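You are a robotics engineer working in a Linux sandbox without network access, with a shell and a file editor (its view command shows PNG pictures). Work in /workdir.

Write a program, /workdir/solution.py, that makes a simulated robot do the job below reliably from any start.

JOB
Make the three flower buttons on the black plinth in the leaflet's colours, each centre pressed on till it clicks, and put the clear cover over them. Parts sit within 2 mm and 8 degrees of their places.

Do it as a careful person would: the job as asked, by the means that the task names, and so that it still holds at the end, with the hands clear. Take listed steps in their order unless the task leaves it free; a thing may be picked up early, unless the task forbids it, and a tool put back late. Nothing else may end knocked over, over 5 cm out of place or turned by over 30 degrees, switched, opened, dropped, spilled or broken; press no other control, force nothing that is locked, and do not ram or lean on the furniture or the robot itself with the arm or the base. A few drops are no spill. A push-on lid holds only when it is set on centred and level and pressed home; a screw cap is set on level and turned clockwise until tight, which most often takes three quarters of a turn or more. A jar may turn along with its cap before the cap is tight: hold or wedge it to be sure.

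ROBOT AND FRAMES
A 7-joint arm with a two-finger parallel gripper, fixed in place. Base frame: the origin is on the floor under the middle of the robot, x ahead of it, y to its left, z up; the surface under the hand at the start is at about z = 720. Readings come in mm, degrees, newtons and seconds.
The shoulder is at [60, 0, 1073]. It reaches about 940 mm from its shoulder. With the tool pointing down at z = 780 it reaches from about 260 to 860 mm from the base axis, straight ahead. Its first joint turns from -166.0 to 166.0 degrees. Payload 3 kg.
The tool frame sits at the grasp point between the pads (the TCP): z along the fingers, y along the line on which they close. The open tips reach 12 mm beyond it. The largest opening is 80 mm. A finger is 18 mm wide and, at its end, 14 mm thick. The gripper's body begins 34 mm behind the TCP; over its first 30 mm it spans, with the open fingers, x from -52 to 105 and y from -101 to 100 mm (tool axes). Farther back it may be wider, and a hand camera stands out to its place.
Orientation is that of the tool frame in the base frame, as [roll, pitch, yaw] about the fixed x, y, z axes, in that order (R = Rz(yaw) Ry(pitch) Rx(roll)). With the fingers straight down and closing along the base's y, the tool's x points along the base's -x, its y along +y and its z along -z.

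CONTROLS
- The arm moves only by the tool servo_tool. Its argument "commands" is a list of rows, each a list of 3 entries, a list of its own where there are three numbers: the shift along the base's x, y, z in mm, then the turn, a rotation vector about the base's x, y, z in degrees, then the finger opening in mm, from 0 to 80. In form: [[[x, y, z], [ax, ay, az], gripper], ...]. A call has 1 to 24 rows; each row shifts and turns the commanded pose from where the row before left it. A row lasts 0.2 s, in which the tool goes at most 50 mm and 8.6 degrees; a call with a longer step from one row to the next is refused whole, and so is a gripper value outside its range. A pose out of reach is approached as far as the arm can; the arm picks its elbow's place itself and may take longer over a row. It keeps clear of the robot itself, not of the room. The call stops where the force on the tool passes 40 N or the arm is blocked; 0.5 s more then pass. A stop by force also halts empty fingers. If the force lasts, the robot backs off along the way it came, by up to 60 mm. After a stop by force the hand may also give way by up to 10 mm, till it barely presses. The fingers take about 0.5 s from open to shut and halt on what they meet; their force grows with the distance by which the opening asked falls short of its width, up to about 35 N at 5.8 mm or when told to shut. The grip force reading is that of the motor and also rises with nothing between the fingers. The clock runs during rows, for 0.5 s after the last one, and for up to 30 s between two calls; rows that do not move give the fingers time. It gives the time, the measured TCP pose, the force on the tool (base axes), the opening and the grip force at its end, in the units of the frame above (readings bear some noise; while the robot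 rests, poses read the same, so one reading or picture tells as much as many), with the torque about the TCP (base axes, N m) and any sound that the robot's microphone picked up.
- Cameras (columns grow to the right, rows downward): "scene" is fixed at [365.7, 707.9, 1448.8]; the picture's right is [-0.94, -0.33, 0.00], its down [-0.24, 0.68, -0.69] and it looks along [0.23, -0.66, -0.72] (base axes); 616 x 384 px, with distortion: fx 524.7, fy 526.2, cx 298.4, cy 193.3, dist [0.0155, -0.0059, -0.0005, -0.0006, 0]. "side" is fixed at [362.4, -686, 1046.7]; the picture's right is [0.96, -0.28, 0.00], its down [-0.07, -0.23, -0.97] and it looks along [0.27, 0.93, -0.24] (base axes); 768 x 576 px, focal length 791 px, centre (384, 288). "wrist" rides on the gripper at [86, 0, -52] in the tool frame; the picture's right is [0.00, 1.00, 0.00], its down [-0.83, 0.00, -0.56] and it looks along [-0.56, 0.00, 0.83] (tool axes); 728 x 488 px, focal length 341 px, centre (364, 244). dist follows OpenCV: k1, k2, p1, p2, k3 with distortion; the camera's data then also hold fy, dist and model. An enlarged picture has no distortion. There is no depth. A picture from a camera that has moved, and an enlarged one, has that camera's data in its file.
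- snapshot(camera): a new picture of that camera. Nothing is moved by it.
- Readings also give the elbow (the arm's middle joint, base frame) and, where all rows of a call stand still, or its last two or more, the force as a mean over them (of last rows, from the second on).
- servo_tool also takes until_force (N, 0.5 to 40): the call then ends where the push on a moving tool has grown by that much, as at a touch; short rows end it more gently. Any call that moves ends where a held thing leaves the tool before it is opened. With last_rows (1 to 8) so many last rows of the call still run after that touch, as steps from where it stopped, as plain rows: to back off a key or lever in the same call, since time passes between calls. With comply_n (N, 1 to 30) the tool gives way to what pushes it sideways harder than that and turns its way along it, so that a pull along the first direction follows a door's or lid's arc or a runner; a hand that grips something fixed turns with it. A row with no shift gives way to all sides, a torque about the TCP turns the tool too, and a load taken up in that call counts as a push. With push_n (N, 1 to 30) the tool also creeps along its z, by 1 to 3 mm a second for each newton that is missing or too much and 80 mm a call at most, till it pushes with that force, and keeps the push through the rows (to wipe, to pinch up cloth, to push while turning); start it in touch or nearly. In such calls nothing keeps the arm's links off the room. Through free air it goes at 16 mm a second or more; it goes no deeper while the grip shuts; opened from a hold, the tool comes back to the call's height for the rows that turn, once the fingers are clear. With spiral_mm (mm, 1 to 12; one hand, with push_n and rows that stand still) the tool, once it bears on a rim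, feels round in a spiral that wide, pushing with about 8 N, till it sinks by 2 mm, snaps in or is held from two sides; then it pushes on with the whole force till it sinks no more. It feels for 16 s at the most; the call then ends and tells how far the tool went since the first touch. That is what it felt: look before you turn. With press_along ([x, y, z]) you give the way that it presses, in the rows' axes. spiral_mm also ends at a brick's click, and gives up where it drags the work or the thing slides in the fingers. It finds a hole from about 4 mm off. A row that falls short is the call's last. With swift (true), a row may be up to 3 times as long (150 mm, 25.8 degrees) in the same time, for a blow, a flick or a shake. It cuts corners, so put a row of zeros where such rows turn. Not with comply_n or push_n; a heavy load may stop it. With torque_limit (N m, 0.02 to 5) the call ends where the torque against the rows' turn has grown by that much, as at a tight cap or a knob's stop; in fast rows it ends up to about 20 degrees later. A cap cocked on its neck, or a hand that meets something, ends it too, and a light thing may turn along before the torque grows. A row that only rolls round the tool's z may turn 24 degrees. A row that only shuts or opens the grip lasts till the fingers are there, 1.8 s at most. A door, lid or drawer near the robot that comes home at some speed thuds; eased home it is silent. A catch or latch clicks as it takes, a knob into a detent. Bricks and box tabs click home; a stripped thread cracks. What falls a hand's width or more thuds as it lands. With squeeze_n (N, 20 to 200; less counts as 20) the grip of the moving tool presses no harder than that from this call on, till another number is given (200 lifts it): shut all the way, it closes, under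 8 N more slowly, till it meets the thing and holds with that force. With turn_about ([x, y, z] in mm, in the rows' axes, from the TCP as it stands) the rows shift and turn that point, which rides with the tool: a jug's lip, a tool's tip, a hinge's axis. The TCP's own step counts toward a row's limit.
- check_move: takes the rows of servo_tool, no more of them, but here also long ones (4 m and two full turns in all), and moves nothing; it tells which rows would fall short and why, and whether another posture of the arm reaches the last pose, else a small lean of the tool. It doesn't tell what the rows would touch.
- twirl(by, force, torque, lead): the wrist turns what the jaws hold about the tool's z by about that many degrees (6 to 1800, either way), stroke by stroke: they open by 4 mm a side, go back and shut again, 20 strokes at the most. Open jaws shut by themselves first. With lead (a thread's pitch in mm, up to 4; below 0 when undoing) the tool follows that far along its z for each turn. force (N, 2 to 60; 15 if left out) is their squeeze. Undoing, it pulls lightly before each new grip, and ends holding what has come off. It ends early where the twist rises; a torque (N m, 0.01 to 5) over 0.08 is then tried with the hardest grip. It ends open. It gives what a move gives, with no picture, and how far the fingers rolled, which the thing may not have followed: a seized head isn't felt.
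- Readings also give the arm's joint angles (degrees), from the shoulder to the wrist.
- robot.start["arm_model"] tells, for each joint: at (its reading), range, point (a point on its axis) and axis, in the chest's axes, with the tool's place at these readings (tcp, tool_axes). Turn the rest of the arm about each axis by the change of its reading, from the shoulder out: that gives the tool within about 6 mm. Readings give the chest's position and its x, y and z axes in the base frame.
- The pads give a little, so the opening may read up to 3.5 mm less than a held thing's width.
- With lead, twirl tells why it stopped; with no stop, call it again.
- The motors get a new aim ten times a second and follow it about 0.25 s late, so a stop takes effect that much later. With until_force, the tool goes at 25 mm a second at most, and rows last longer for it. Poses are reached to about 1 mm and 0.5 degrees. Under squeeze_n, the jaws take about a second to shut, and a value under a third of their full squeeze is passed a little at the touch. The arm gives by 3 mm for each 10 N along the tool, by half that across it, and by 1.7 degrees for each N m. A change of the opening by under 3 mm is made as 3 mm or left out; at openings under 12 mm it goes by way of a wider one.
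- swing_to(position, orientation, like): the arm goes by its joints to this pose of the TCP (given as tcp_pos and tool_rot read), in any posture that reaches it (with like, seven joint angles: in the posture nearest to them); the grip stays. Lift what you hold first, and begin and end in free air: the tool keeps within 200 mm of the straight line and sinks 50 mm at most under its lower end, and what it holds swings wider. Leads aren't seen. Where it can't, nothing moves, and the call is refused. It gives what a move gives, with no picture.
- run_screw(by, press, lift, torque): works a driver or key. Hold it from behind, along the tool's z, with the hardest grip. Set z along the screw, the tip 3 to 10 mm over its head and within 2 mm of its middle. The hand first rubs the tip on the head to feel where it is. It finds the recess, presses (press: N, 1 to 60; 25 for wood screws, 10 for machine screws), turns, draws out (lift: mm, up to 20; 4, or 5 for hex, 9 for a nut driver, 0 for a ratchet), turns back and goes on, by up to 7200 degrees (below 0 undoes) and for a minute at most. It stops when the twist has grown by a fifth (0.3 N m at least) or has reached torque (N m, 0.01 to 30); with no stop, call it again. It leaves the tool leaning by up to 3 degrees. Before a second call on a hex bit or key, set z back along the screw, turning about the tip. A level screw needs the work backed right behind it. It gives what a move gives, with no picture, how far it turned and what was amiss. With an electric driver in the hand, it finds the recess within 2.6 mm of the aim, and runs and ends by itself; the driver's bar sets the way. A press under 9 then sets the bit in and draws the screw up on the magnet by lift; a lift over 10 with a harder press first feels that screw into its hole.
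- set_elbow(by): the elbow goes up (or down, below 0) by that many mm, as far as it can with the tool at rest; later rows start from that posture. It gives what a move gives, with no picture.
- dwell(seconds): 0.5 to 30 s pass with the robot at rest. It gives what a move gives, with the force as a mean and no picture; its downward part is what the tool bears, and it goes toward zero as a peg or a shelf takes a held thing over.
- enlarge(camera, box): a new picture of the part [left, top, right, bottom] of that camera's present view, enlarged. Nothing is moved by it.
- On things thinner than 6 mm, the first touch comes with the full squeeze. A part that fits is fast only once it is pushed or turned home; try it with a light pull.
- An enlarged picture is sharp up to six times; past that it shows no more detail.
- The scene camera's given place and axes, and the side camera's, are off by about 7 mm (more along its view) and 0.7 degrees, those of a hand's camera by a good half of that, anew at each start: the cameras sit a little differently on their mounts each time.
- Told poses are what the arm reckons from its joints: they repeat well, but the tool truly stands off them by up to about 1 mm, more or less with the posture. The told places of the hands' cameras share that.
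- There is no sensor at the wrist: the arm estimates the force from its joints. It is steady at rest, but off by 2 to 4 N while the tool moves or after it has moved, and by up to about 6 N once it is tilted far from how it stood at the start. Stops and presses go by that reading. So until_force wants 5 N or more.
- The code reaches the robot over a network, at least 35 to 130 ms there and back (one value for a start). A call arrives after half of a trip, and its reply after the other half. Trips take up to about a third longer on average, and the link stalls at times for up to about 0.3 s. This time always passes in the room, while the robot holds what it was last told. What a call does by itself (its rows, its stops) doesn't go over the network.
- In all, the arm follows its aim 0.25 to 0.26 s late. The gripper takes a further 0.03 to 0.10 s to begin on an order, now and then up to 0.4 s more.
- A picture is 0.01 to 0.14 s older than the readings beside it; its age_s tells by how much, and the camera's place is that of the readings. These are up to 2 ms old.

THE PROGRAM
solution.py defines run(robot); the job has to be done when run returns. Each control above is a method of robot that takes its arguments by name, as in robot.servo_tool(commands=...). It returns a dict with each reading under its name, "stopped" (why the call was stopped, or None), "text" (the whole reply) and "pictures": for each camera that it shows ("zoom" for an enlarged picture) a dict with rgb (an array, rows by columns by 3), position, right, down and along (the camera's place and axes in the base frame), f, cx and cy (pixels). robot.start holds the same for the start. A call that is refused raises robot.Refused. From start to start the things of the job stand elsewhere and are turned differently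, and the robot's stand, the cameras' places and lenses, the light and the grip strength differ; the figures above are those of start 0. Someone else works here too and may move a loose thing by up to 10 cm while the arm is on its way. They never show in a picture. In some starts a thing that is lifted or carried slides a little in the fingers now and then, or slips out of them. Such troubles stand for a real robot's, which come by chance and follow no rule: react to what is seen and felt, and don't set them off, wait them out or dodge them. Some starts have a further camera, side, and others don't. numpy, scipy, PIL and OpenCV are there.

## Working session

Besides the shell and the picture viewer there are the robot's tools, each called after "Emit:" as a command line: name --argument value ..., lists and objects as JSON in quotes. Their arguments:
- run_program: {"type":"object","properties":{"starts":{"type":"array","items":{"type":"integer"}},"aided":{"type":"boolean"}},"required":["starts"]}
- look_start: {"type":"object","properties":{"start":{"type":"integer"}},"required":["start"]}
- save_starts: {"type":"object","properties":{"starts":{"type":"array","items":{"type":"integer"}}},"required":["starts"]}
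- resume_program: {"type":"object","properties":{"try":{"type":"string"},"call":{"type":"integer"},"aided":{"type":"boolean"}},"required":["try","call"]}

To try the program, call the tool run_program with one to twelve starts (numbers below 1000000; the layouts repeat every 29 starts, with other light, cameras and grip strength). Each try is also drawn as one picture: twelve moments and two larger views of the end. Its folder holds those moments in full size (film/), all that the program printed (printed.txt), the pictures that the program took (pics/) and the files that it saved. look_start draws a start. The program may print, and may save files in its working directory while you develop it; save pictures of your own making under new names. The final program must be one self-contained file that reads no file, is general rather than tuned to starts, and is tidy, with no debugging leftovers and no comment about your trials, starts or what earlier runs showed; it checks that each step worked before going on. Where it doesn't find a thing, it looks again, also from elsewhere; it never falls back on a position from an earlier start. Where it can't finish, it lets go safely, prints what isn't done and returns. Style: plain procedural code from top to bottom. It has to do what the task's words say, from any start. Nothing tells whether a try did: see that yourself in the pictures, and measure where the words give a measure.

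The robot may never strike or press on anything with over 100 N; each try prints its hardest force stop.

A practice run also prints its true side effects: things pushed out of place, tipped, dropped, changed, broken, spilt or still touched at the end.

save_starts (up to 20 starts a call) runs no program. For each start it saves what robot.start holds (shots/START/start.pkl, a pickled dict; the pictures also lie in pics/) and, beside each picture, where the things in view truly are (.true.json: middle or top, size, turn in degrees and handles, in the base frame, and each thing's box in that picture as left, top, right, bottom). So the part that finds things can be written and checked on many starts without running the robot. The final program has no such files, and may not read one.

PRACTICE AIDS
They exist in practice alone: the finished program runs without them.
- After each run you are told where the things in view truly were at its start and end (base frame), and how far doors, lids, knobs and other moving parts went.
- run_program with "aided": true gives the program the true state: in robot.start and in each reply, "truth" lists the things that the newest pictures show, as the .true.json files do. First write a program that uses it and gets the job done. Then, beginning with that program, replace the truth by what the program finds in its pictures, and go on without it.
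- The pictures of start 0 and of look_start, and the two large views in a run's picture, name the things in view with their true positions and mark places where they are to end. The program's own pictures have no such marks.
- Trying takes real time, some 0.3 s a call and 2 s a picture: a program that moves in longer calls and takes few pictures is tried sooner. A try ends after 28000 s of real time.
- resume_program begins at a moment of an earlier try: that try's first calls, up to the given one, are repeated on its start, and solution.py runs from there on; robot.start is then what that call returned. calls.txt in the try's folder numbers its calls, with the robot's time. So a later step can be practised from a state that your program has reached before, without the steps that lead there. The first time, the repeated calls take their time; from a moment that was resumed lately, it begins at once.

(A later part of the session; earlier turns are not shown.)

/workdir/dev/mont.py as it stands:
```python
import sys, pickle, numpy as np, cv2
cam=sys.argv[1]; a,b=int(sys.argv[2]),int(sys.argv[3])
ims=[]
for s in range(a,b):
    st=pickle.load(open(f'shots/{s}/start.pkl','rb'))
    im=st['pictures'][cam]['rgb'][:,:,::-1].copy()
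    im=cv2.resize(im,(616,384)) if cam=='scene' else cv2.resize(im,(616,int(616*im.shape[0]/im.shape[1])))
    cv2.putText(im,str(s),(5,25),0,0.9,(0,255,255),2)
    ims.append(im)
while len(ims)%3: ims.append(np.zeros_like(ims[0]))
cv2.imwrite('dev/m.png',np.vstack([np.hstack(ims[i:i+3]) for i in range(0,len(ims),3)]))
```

View /workdir/dev/m.png

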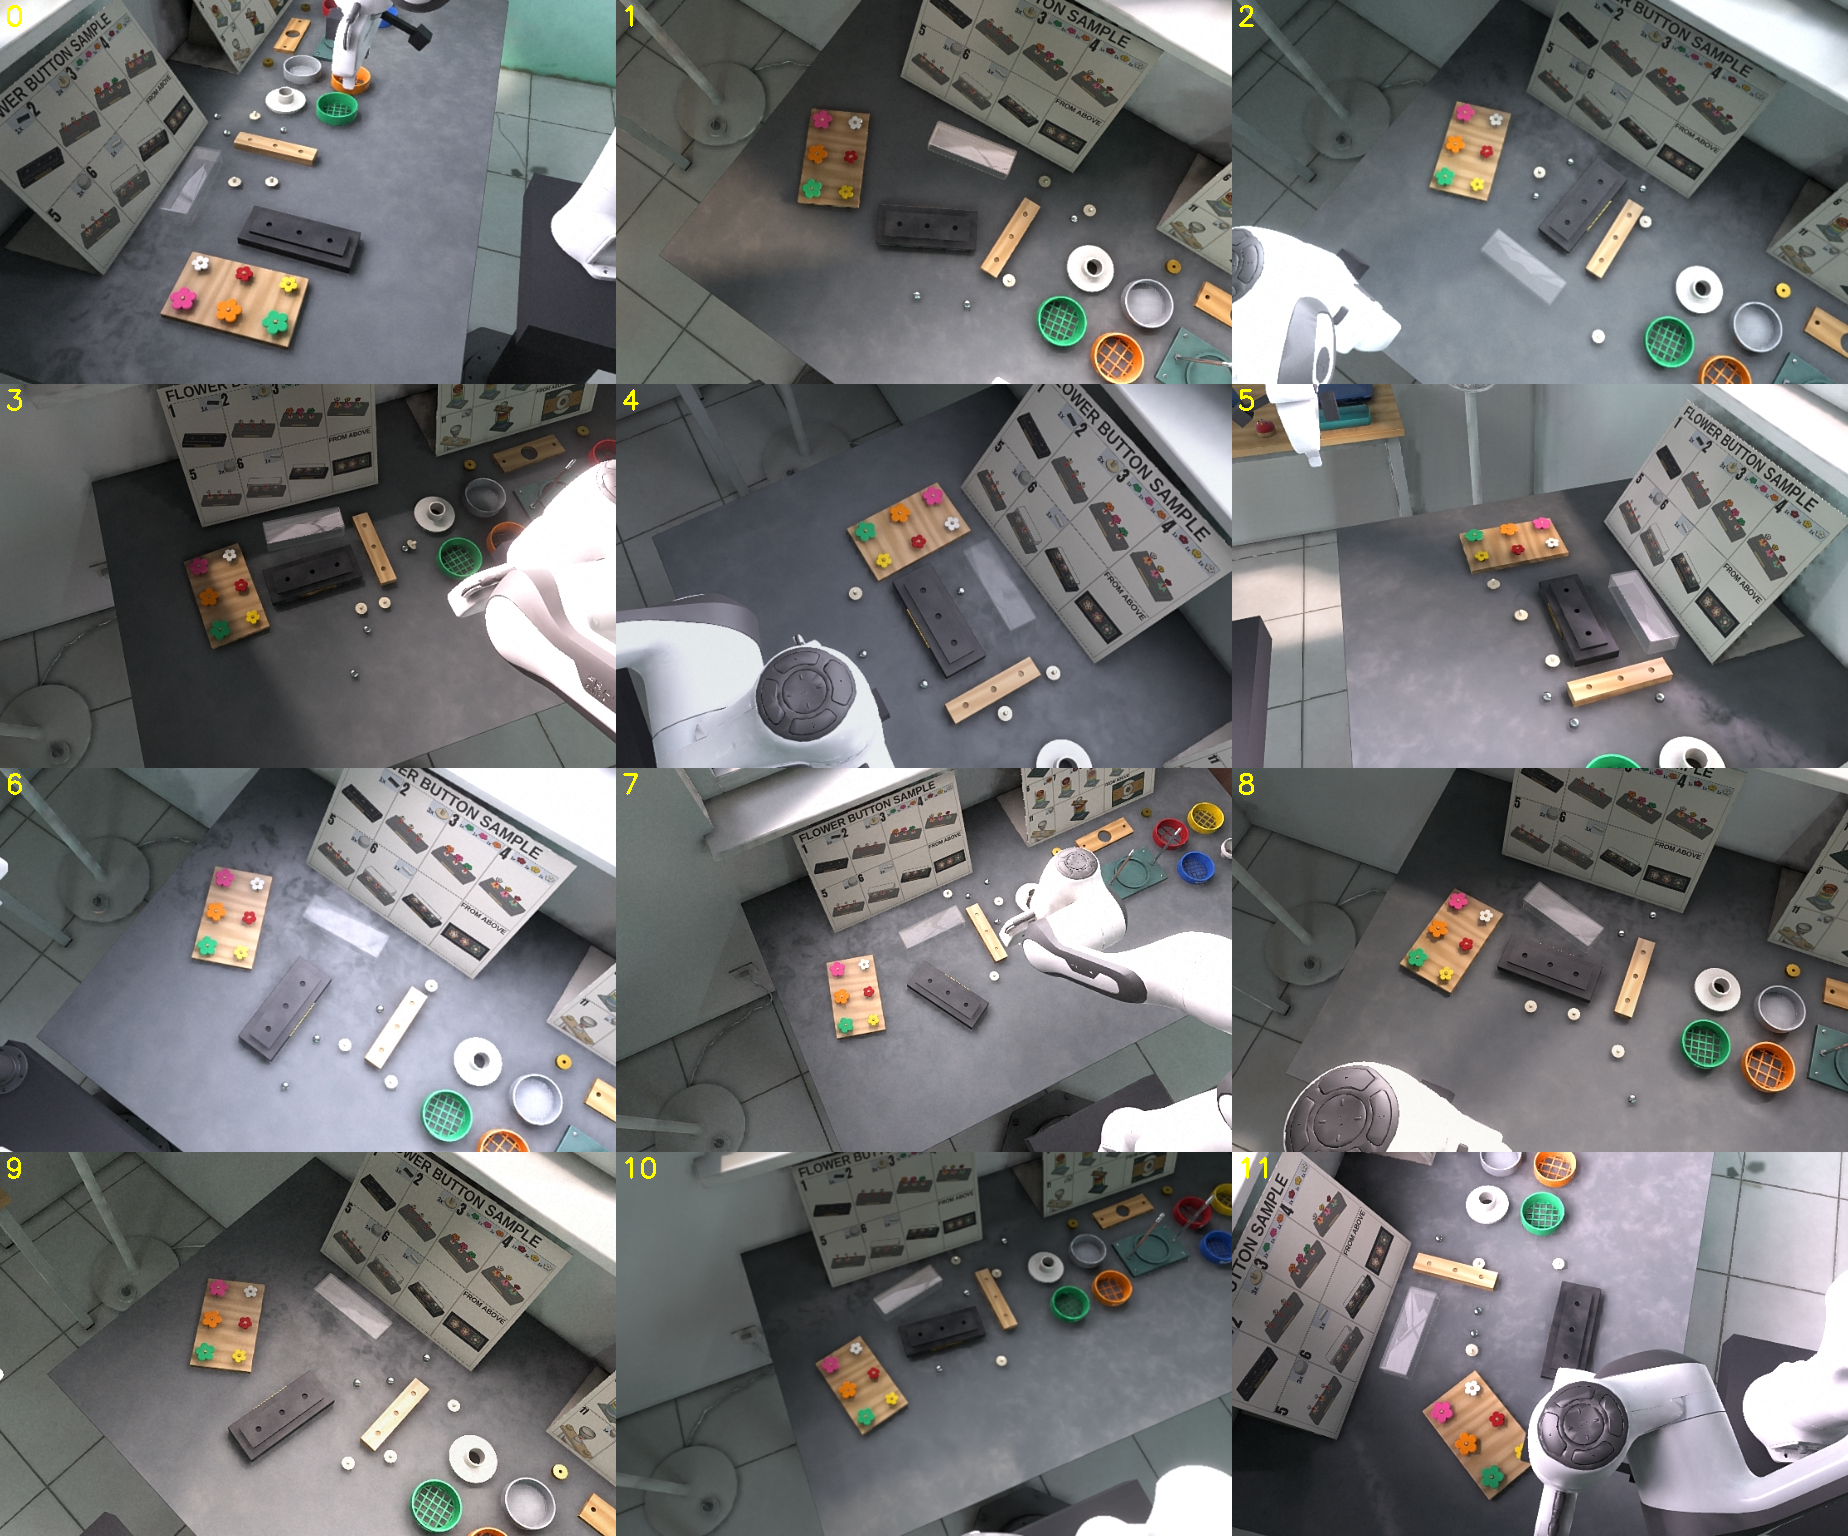

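```bash
cd /workdir; python3 dev/mont.py scene 12 29; cp dev/m.png dev/m2.png; python3 dev/mont.py side 0 9
```

```text
(no output)
```

View /workdir/dev/m2.png

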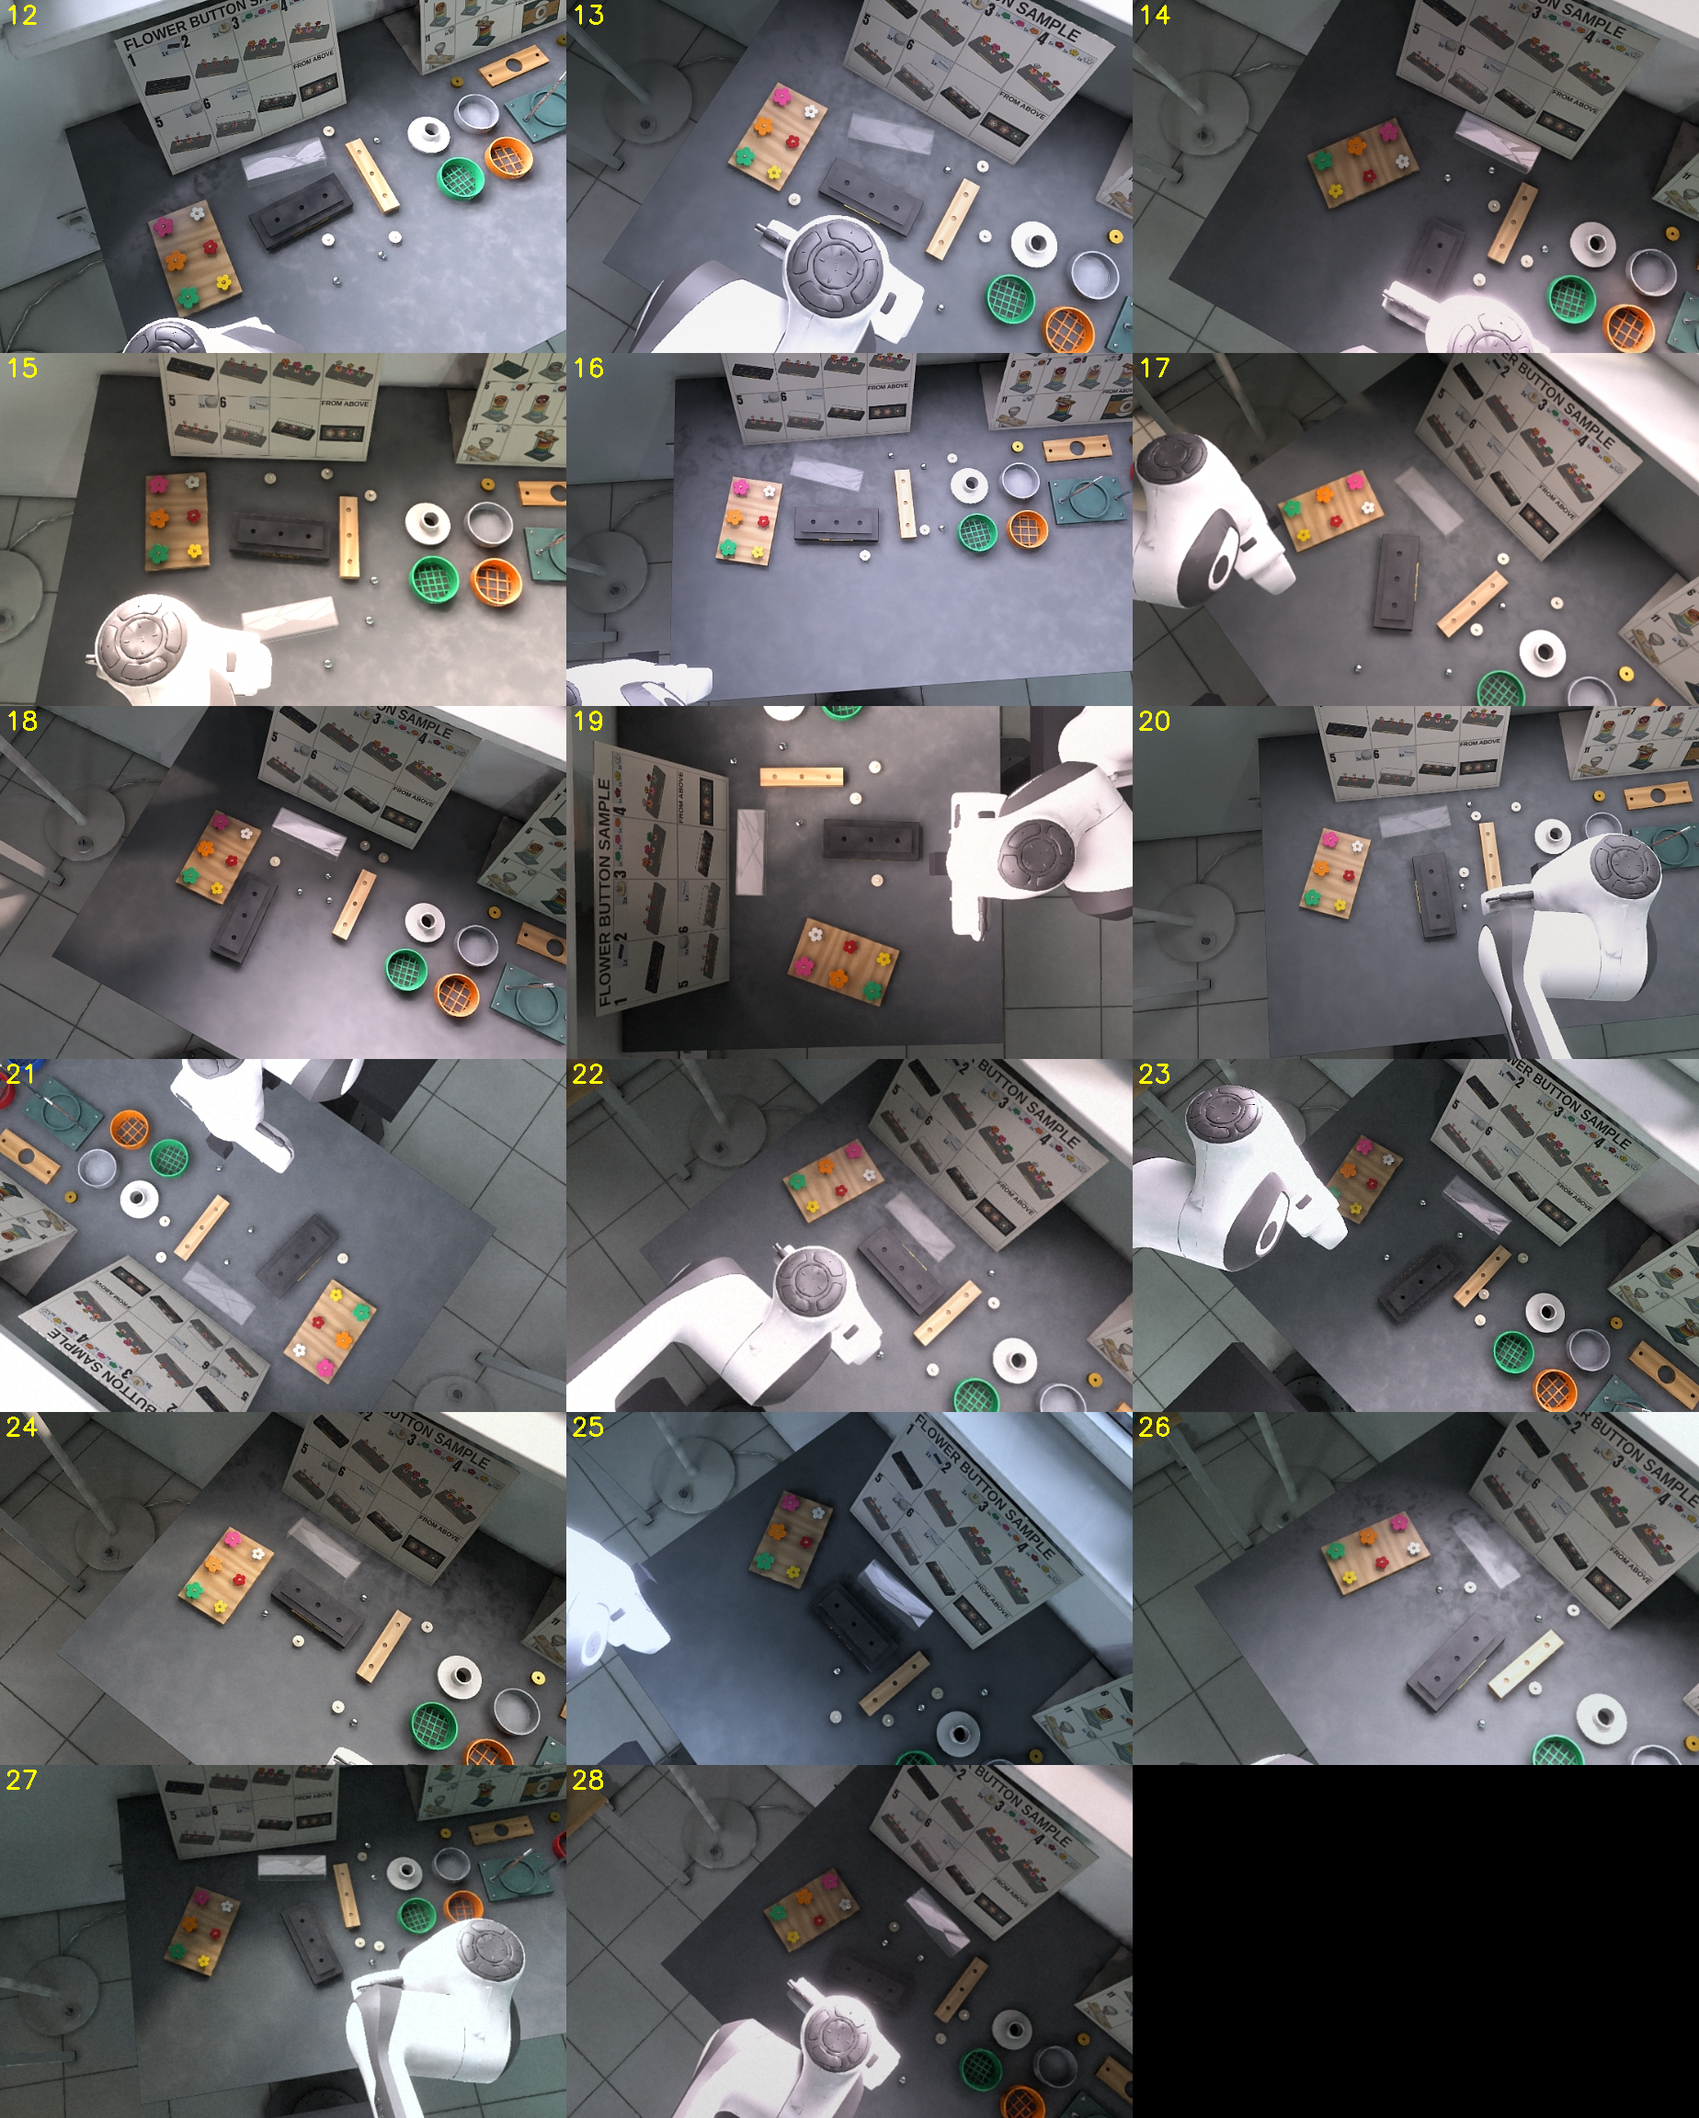

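```bash
cd /workdir; cat > solution.py <<'E'
import numpy as np, cv2, pickle
from scipy.spatial.transform import Rotation as Rot
def pose(r): return np.array(r['tcp_pos'],float), Rot.from_euler('xyz',r['tool_rot'],degrees=True)
def go(robot,r,p,R,g):
    p0,R0=pose(r); d=np.array(p)-p0; w=(R*R0.inv()).as_rotvec(degrees=True)
    n=int(max(1,np.ceil(np.linalg.norm(d)/35),np.ceil(np.linalg.norm(w)/7)))
    return robot.servo_tool(commands=[[list(d/n),list(w/n),g]]*n+[[[0,0,0],[0,0,0],g]])
def down(yaw): return Rot.from_euler('xyz',[180,0,180+yaw],degrees=True)
def run(robot):
    r=robot.start
    r=go(robot,r,[640,130,1000],Rot.from_euler('y',-25,degrees=True)*down(0),80)
    print(r['text']); print(r.keys(), r['pictures'].keys())
    s=robot.snapshot(camera='wrist'); print(s['text'], s.keys())
    z=robot.enlarge(camera='wrist',box=[150,150,580,488]); print(z['text']); print({k:v for k,v in z['pictures']['zoom'].items() if k!='rgb'}, z['pictures']['zoom']['rgb'].shape)
    z=robot.enlarge(camera='side',box=[490,120,768,430]); print(z['text'])
    z=robot.enlarge(camera='side',box=[400,340,720,480]); 
    z=robot.enlarge(camera='side',box=[235,290,445,400]); 
    print(z['t'] if 't' in z else None)
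E
```

```text
(no output)
```

Emit:
run_program --starts '[0]'

```text
start 0: the program ran to its end; ended at 2 s after 6 calls; force stops 0; side effects: none; picture: runs/003_start0/film.png
truly, at the start (base frame, mm): sample plinth middle [544.0, 162.0, 733.0], turned 0.0 degrees; button back middle [706.0, 70.0, 730.0], turned -160.0 degrees; large orange petal ring middle [598.0, 338.0, 742.0], turned -87.0 degrees; small white petal ring middle [678.0, 273.0, 742.0], turned -56.0 degrees; button back middle [639.0, 46.0, 730.0], turned 107.0 degrees; large pink petal ring middle [674.0, 342.0, 742.0], turned -70.0 degrees; small yellow petal ring middle [528.0, 265.0, 742.0], turned -39.0 degrees; button back middle [745.0, -133.0, 730.0], turned -66.0 degrees; large green petal ring middle [524.0, 334.0, 742.0], turned -53.0 degrees; small red petal ring middle [603.0, 269.0, 742.0], turned -22.0 degrees; clear cover middle [774.0, 109.0, 737.0], turned -86.0 degrees; button centre middle [782.0, -63.0, 725.0], turned -152.0 degrees; button centre middle [671.0, -112.0, 725.0], turned -86.0 degrees; button centre middle [825.0, -109.0, 725.0], turned -112.0 degrees; parts rail middle [665.0, -45.0, 729.0], turned 0.0 degrees; green sieve middle [580.0, -207.0, 734.0], turned -81.0 degrees
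truly, at the end (base frame, mm): sample plinth middle [544.0, 162.0, 733.0], turned 0.0 degrees; button back middle [706.0, 70.0, 730.0], turned -160.0 degrees; large orange petal ring middle [598.0, 338.0, 742.0], turned -87.0 degrees; small white petal ring middle [678.0, 273.0, 742.0], turned -56.0 degrees; button back middle [639.0, 46.0, 730.0], turned 107.0 degrees; large pink petal ring middle [674.0, 342.0, 742.0], turned -70.0 degrees; small yellow petal ring middle [528.0, 265.0, 742.0], turned -39.0 degrees; button back middle [745.0, -133.0, 730.0], turned -66.0 degrees; large green petal ring middle [524.0, 334.0, 742.0], turned -53.0 degrees; small red petal ring middle [603.0, 269.0, 742.0], turned -22.0 degrees; clear cover middle [774.0, 109.0, 737.0], turned -86.0 degrees; button centre middle [782.0, -63.0, 725.0], turned -152.0 degrees; button centre middle [671.0, -112.0, 725.0], turned -86.0 degrees; button centre middle [825.0, -109.0, 725.0], turned -112.0 degrees; parts rail middle [665.0, -45.0, 729.0], turned 0.0 degrees; peg board middle [600.0, 306.0, 733.0], turned -87.0 degrees
t: 2.0
tcp_pos: [639.9, 130.3, 1000.1]
tool_rot: [180.0, 24.9, -179.9]
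ft_force: [-1.9, -0.9, 1.2]
moment: [0.27, -0.09, 0.1]
opening: 80.0
finger_force: 0.1
joint angles: [13.2, 5.0, -0.9, 132.3, -15.6, 19.0, 25.8]
elbow: [167.0, 24.0, 1381.0]
joints allow a turn about the tool's z of: [90.0, -240.0]
chest position: [-0.0, 0.1, 1073.0]
chest axes: [[1.0, 0.0001, 0.0], [-0.0001, 1.0, 0.0], [0.0, 0.0, 1.0]]
dict_keys(['stopped', 'text', 't', 'tcp_pos', 'tool_rot', 'ft_force', 'moment', 'opening', 'finger_force', 'joint angles', 'elbow', "joints allow a turn about the tool's z of", 'chest position', 'chest axes', 'pictures']) dict_keys([])
taken dict_keys(['stopped', 'text', 'taken', 'pictures'])
1.44 times; it has an f, cx and cy of its own
{'position': array([ 539. ,  129.7, 1011.5]), 'right': array([-2.5e-03,  1.0e+00,  8.0e-04]), 'down': array([5.137e-01, 7.000e-04, 8.580e-01]), 'along': array([ 0.858 ,  0.0025, -0.5137]), 'f': 492.2, 'cx': 362.6, 'cy': 135.7, 'age_s': 0.112} (488, 728, 3)
1.86 times; it has an f, cx and cy of its own
None
```

```bash
cd /workdir; ls -R runs/003_start0; cat runs/003_start0/calls.txt; cd runs/003_start0/pics; python3 -c "
import cv2,glob
for f in sorted(glob.glob('*.png')): print(f,cv2.imread(f).shape)"
```

```text
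runs/003_start0:
calls.txt
film
film.png
pics
printed.txt
solution.py

runs/003_start0/film:
00_0s.png
01_0s.png
02_0s.png
03_0s.png
04_0s.png
05_0s.png
06_2s.png
07_2s.png
08_2s.png
09_2s.png
10_2s.png
11_2s.png

runs/003_start0/pics:
000_scene.json
000_scene.png
000_side.json
000_side.png
000_wrist.json
000_wrist.png
002_wrist.json
002_wrist.png
003_zoom.json
003_zoom.png
004_zoom.json
004_zoom.png
005_zoom.json
005_zoom.png
006_zoom.json
006_zoom.png
1 2.0 s servo_tool
2 2.0 s snapshot
3 2.1 s enlarge
4 2.1 s enlarge
5 2.2 s enlarge
6 2.2 s enlarge
000_scene.png (384, 616, 3)
000_side.png (576, 768, 3)
000_wrist.png (488, 728, 3)
002_wrist.png (488, 728, 3)
003_zoom.png (488, 728, 3)
004_zoom.png (576, 768, 3)
005_zoom.png (576, 768, 3)
006_zoom.png (576, 768, 3)
```

View /workdir/runs/003_start0/pics/002_wrist.png

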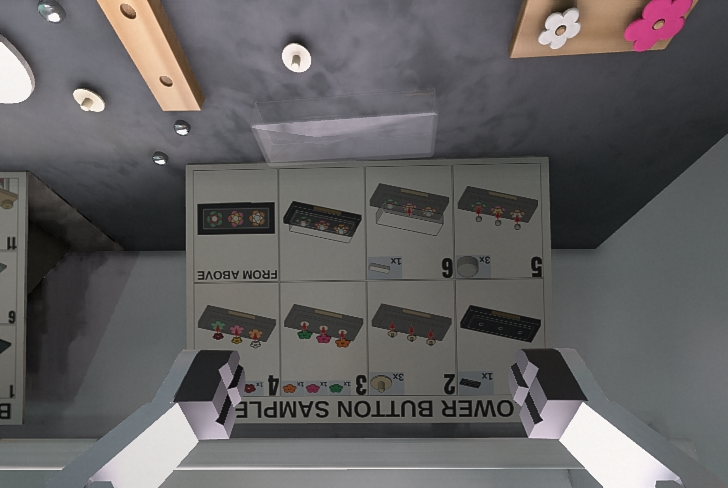

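View /workdir/runs/003_start0/pics/004_zoom.png

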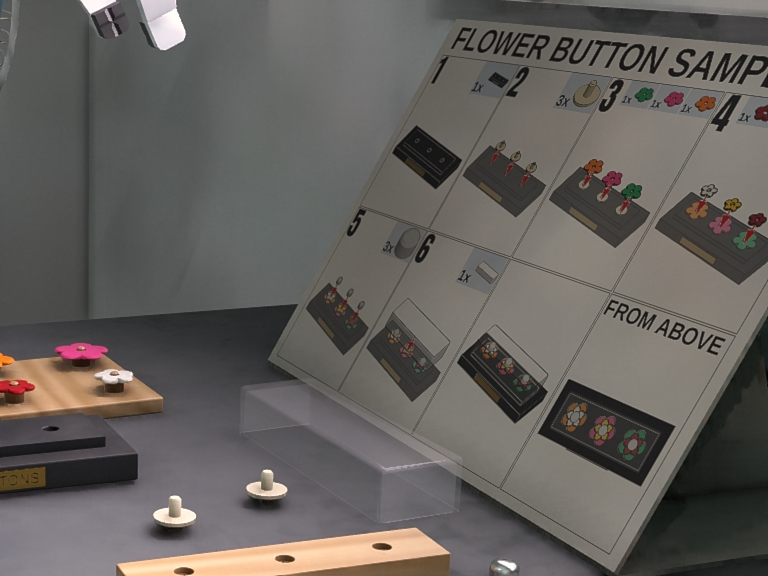

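View /workdir/runs/003_start0/pics/005_zoom.png

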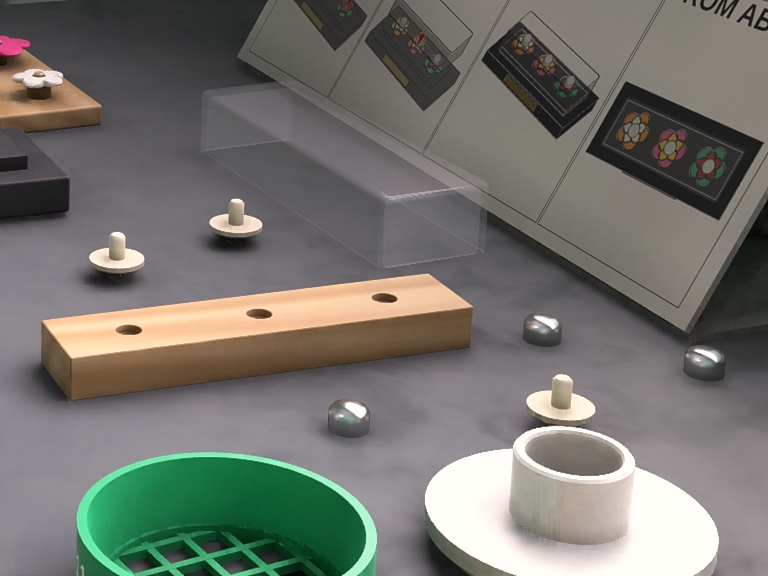

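View /workdir/runs/003_start0/pics/006_zoom.png

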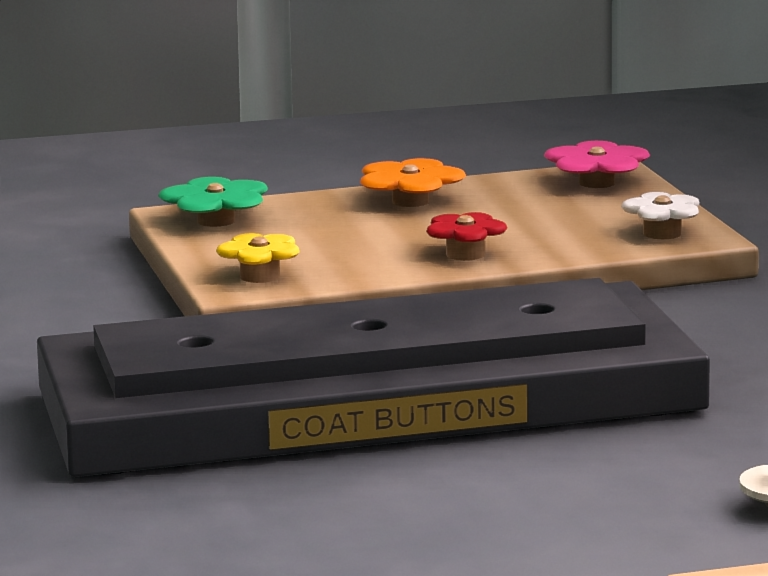

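```bash
cd /workdir; cat > dev/base.py <<'E'
import numpy as np, cv2, pickle
from scipy.spatial.transform import Rotation as Rot
def pose(r): return np.array(r['tcp_pos'],float), Rot.from_euler('xyz',r['tool_rot'],degrees=True)
def go(robot,r,p,R,g):
    p0,R0=pose(r); d=np.array(p)-p0; w=(R*R0.inv()).as_rotvec(degrees=True)
    n=int(max(1,np.ceil(np.linalg.norm(d)/35),np.ceil(np.linalg.norm(w)/7)))
    return robot.servo_tool(commands=[[list(d/n),list(w/n),g]]*n+[[[0,0,0],[0,0,0],g]])
def down(yaw): return Rot.from_euler('xyz',[180,0,180+yaw],degrees=True)
def proj(c,P):
    d=np.array(P,float)-c['position']; z=d@c['along']
    return np.array([c['cx']+c['f']*(d@c['right'])/z, c['cy']+c['f']*(d@c['down'])/z]), z
def zoom(robot,cam,c,P,rad):
    u,z=proj(c,P); h=rad*c['f']/z; w=h*c['rgb'].shape[1]/c['rgb'].shape[0]
    return robot.enlarge(camera=cam,box=[int(u[0]-w),int(u[1]-h),int(u[0]+w),int(u[1]+h)])
E
cat dev/base.py > solution.py; cat >> solution.py <<'E'
def run(robot):
    r=robot.start
    c=r['pictures']['side']
    zoom(robot,'side',c,[745,-133,730],25)
    zoom(robot,'side',c,[671,-112,725],25)
    r=go(robot,r,[640,130,1000],Rot.from_euler('y',-25,degrees=True)*down(0),80)
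    s=robot.snapshot(camera='wrist')
    z=robot.enlarge(camera='wrist',box=[180,160,370,290])
    z=robot.enlarge(camera='wrist',box=[180,280,370,400])
    z=robot.enlarge(camera='wrist',box=[360,280,550,400])
    z=robot.enlarge(camera='wrist',box=[360,160,550,290])
    r=go(robot,r,[590,46,780],down(0),80)
    s=robot.snapshot(camera='wrist')['pictures']['wrist']
    zoom(robot,'wrist',s,[639,46,730],22)
    r=go(robot,r,[590,46,850],down(0),80)
    r=go(robot,r,[540,70,800],Rot.from_euler('y',-20,degrees=True)*down(0),80)
    s=robot.snapshot(camera='wrist')['pictures']['wrist']
    zoom(robot,'wrist',s,[639,46,730],22)
    r=go(robot,r,[540,70,870],down(0),80)
    r=go(robot,r,[600,300,830],down(0),80)
    s=robot.snapshot(camera='wrist')['pictures']['wrist']
    zoom(robot,'wrist',s,[603,269,742],22)
    zoom(robot,'wrist',s,[598,338,742],25)
E
```

```text
(no output)
```

Emit:
run_program --starts '[0]'

```text
start 0: the program ran to its end; ended at 11 s after 20 calls; force stops 0; side effects: none; picture: runs/004_start0/film.png
truly, at the start (base frame, mm): sample plinth middle [544.0, 162.0, 733.0], turned 0.0 degrees; button back middle [706.0, 70.0, 730.0], turned -160.0 degrees; large orange petal ring middle [598.0, 338.0, 742.0], turned -87.0 degrees; small white petal ring middle [678.0, 273.0, 742.0], turned -56.0 degrees; button back middle [639.0, 46.0, 730.0], turned 107.0 degrees; large pink petal ring middle [674.0, 342.0, 742.0], turned -70.0 degrees; small yellow petal ring middle [528.0, 265.0, 742.0], turned -39.0 degrees; button back middle [745.0, -133.0, 730.0], turned -66.0 degrees; large green petal ring middle [524.0, 334.0, 742.0], turned -53.0 degrees; small red petal ring middle [603.0, 269.0, 742.0], turned -22.0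 degrees; clear cover middle [774.0, 109.0, 737.0], turned -86.0 degrees; button centre middle [782.0, -63.0, 725.0], turned -152.0 degrees; button centre middle [671.0, -112.0, 725.0], turned -86.0 degrees; button centre middle [825.0, -109.0, 725.0], turned -112.0 degrees; parts rail middle [665.0, -45.0, 729.0], turned 0.0 degrees; green sieve middle [580.0, -207.0, 734.0], turned -81.0 degrees
truly, at the end (base frame, mm): sample plinth middle [544.0, 162.0, 733.0], turned 0.0 degrees; button back middle [706.0, 70.0, 730.0], turned -160.0 degrees; large orange petal ring middle [598.0, 338.0, 742.0], turned -87.0 degrees; small white petal ring middle [678.0, 273.0, 742.0], turned -56.0 degrees; button back middle [639.0, 46.0, 730.0], turned 107.0 degrees; large pink petal ring middle [674.0, 342.0, 742.0], turned -70.0 degrees; small yellow petal ring middle [528.0, 265.0, 742.0], turned -39.0 degrees; button back middle [745.0, -133.0, 730.0], turned -66.0 degrees; large green petal ring middle [524.0, 334.0, 742.0], turned -53.0 degrees; small red petal ring middle [603.0, 269.0, 742.0], turned -22.0 degrees; clear cover middle [774.0, 109.0, 737.0], turned -86.0 degrees; button centre middle [782.0, -63.0, 725.0], turned -152.0 degrees; button centre middle [671.0, -112.0, 725.0], turned -86.0 degrees; button centre middle [825.0, -109.0, 725.0], turned -112.0 degrees; peg board middle [600.0, 306.0, 733.0], turned -87.0 degrees; leaflet middle [925.0, 129.0, 853.0], turned -89.0 degrees
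```

```bash
cd /workdir; cat > dev/tile.py <<'E'
import sys, cv2, numpy as np
# usage: tile.py out cols width files...
out,cols,w=sys.argv[1],int(sys.argv[2]),int(sys.argv[3]); ims=[]
for f in sys.argv[4:]:
    rot=f.endswith('@'); f=f.rstrip('@')
    im=cv2.imread(f)
    if rot: im=im[::-1,::-1].copy()
    im=cv2.resize(im,(w,int(w*im.shape[0]/im.shape[1])),interpolation=cv2.INTER_AREA)
    cv2.putText(im,f.split('/')[-1][:22],(3,14),0,0.45,(0,255,255),1); ims.append(im)
h=max(i.shape[0] for i in ims)
ims=[np.vstack([i,np.zeros((h-i.shape[0],w,3),np.uint8)]) for i in ims]
while len(ims)%cols: ims.append(np.zeros_like(ims[0]))
cv2.imwrite(out,np.vstack([np.hstack(ims[i:i+cols]) for i in range(0,len(ims),cols)]))
E
P=runs/004_start0/pics; ls $P/*.png; python3 dev/tile.py dev/m.png 2 728 $P/008_zoom.png@ $P/005_zoom.png@ $P/007_zoom.png@ $P/006_zoom.png@;  python3 dev/tile.py dev/m2.png 3 520 $P/001_zoom.png $P/002_zoom.png $P/011_zoom.png $P/015_zoom.png $P/019_zoom.png $P/020_zoom.png $P/010_wrist.png $P/014_wrist.png $P/018_wrist.png
```

```text
runs/004_start0/pics/000_scene.png
runs/004_start0/pics/000_side.png
runs/004_start0/pics/000_wrist.png
runs/004_start0/pics/001_zoom.png
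runs/004_start0/pics/002_zoom.png
runs/004_start0/pics/004_wrist.png
runs/004_start0/pics/005_zoom.png
runs/004_start0/pics/006_zoom.png
runs/004_start0/pics/007_zoom.png
runs/004_start0/pics/008_zoom.png
runs/004_start0/pics/010_wrist.png
runs/004_start0/pics/011_zoom.png
runs/004_start0/pics/015_wrist.png
runs/004_start0/pics/016_zoom.png
runs/004_start0/pics/019_wrist.png
runs/004_start0/pics/020_zoom.png
runs/004_start0/pics/022_zoom.png[ WARN:0@0.050] global loadsave.cpp:275 findDecoder imread_('runs/004_start0/pics/015_zoom.png'): can't open/read file: check file path/integrity
Traceback (most recent call last):
  File "/workdir/dev/tile.py", line 8, in <module>
    im=cv2.resize(im,(w,int(w*im.shape[0]/im.shape[1])),interpolation=cv2.INTER_AREA)
                              ^^^^^^^^
AttributeError: 'NoneType' object has no attribute 'shape'
```

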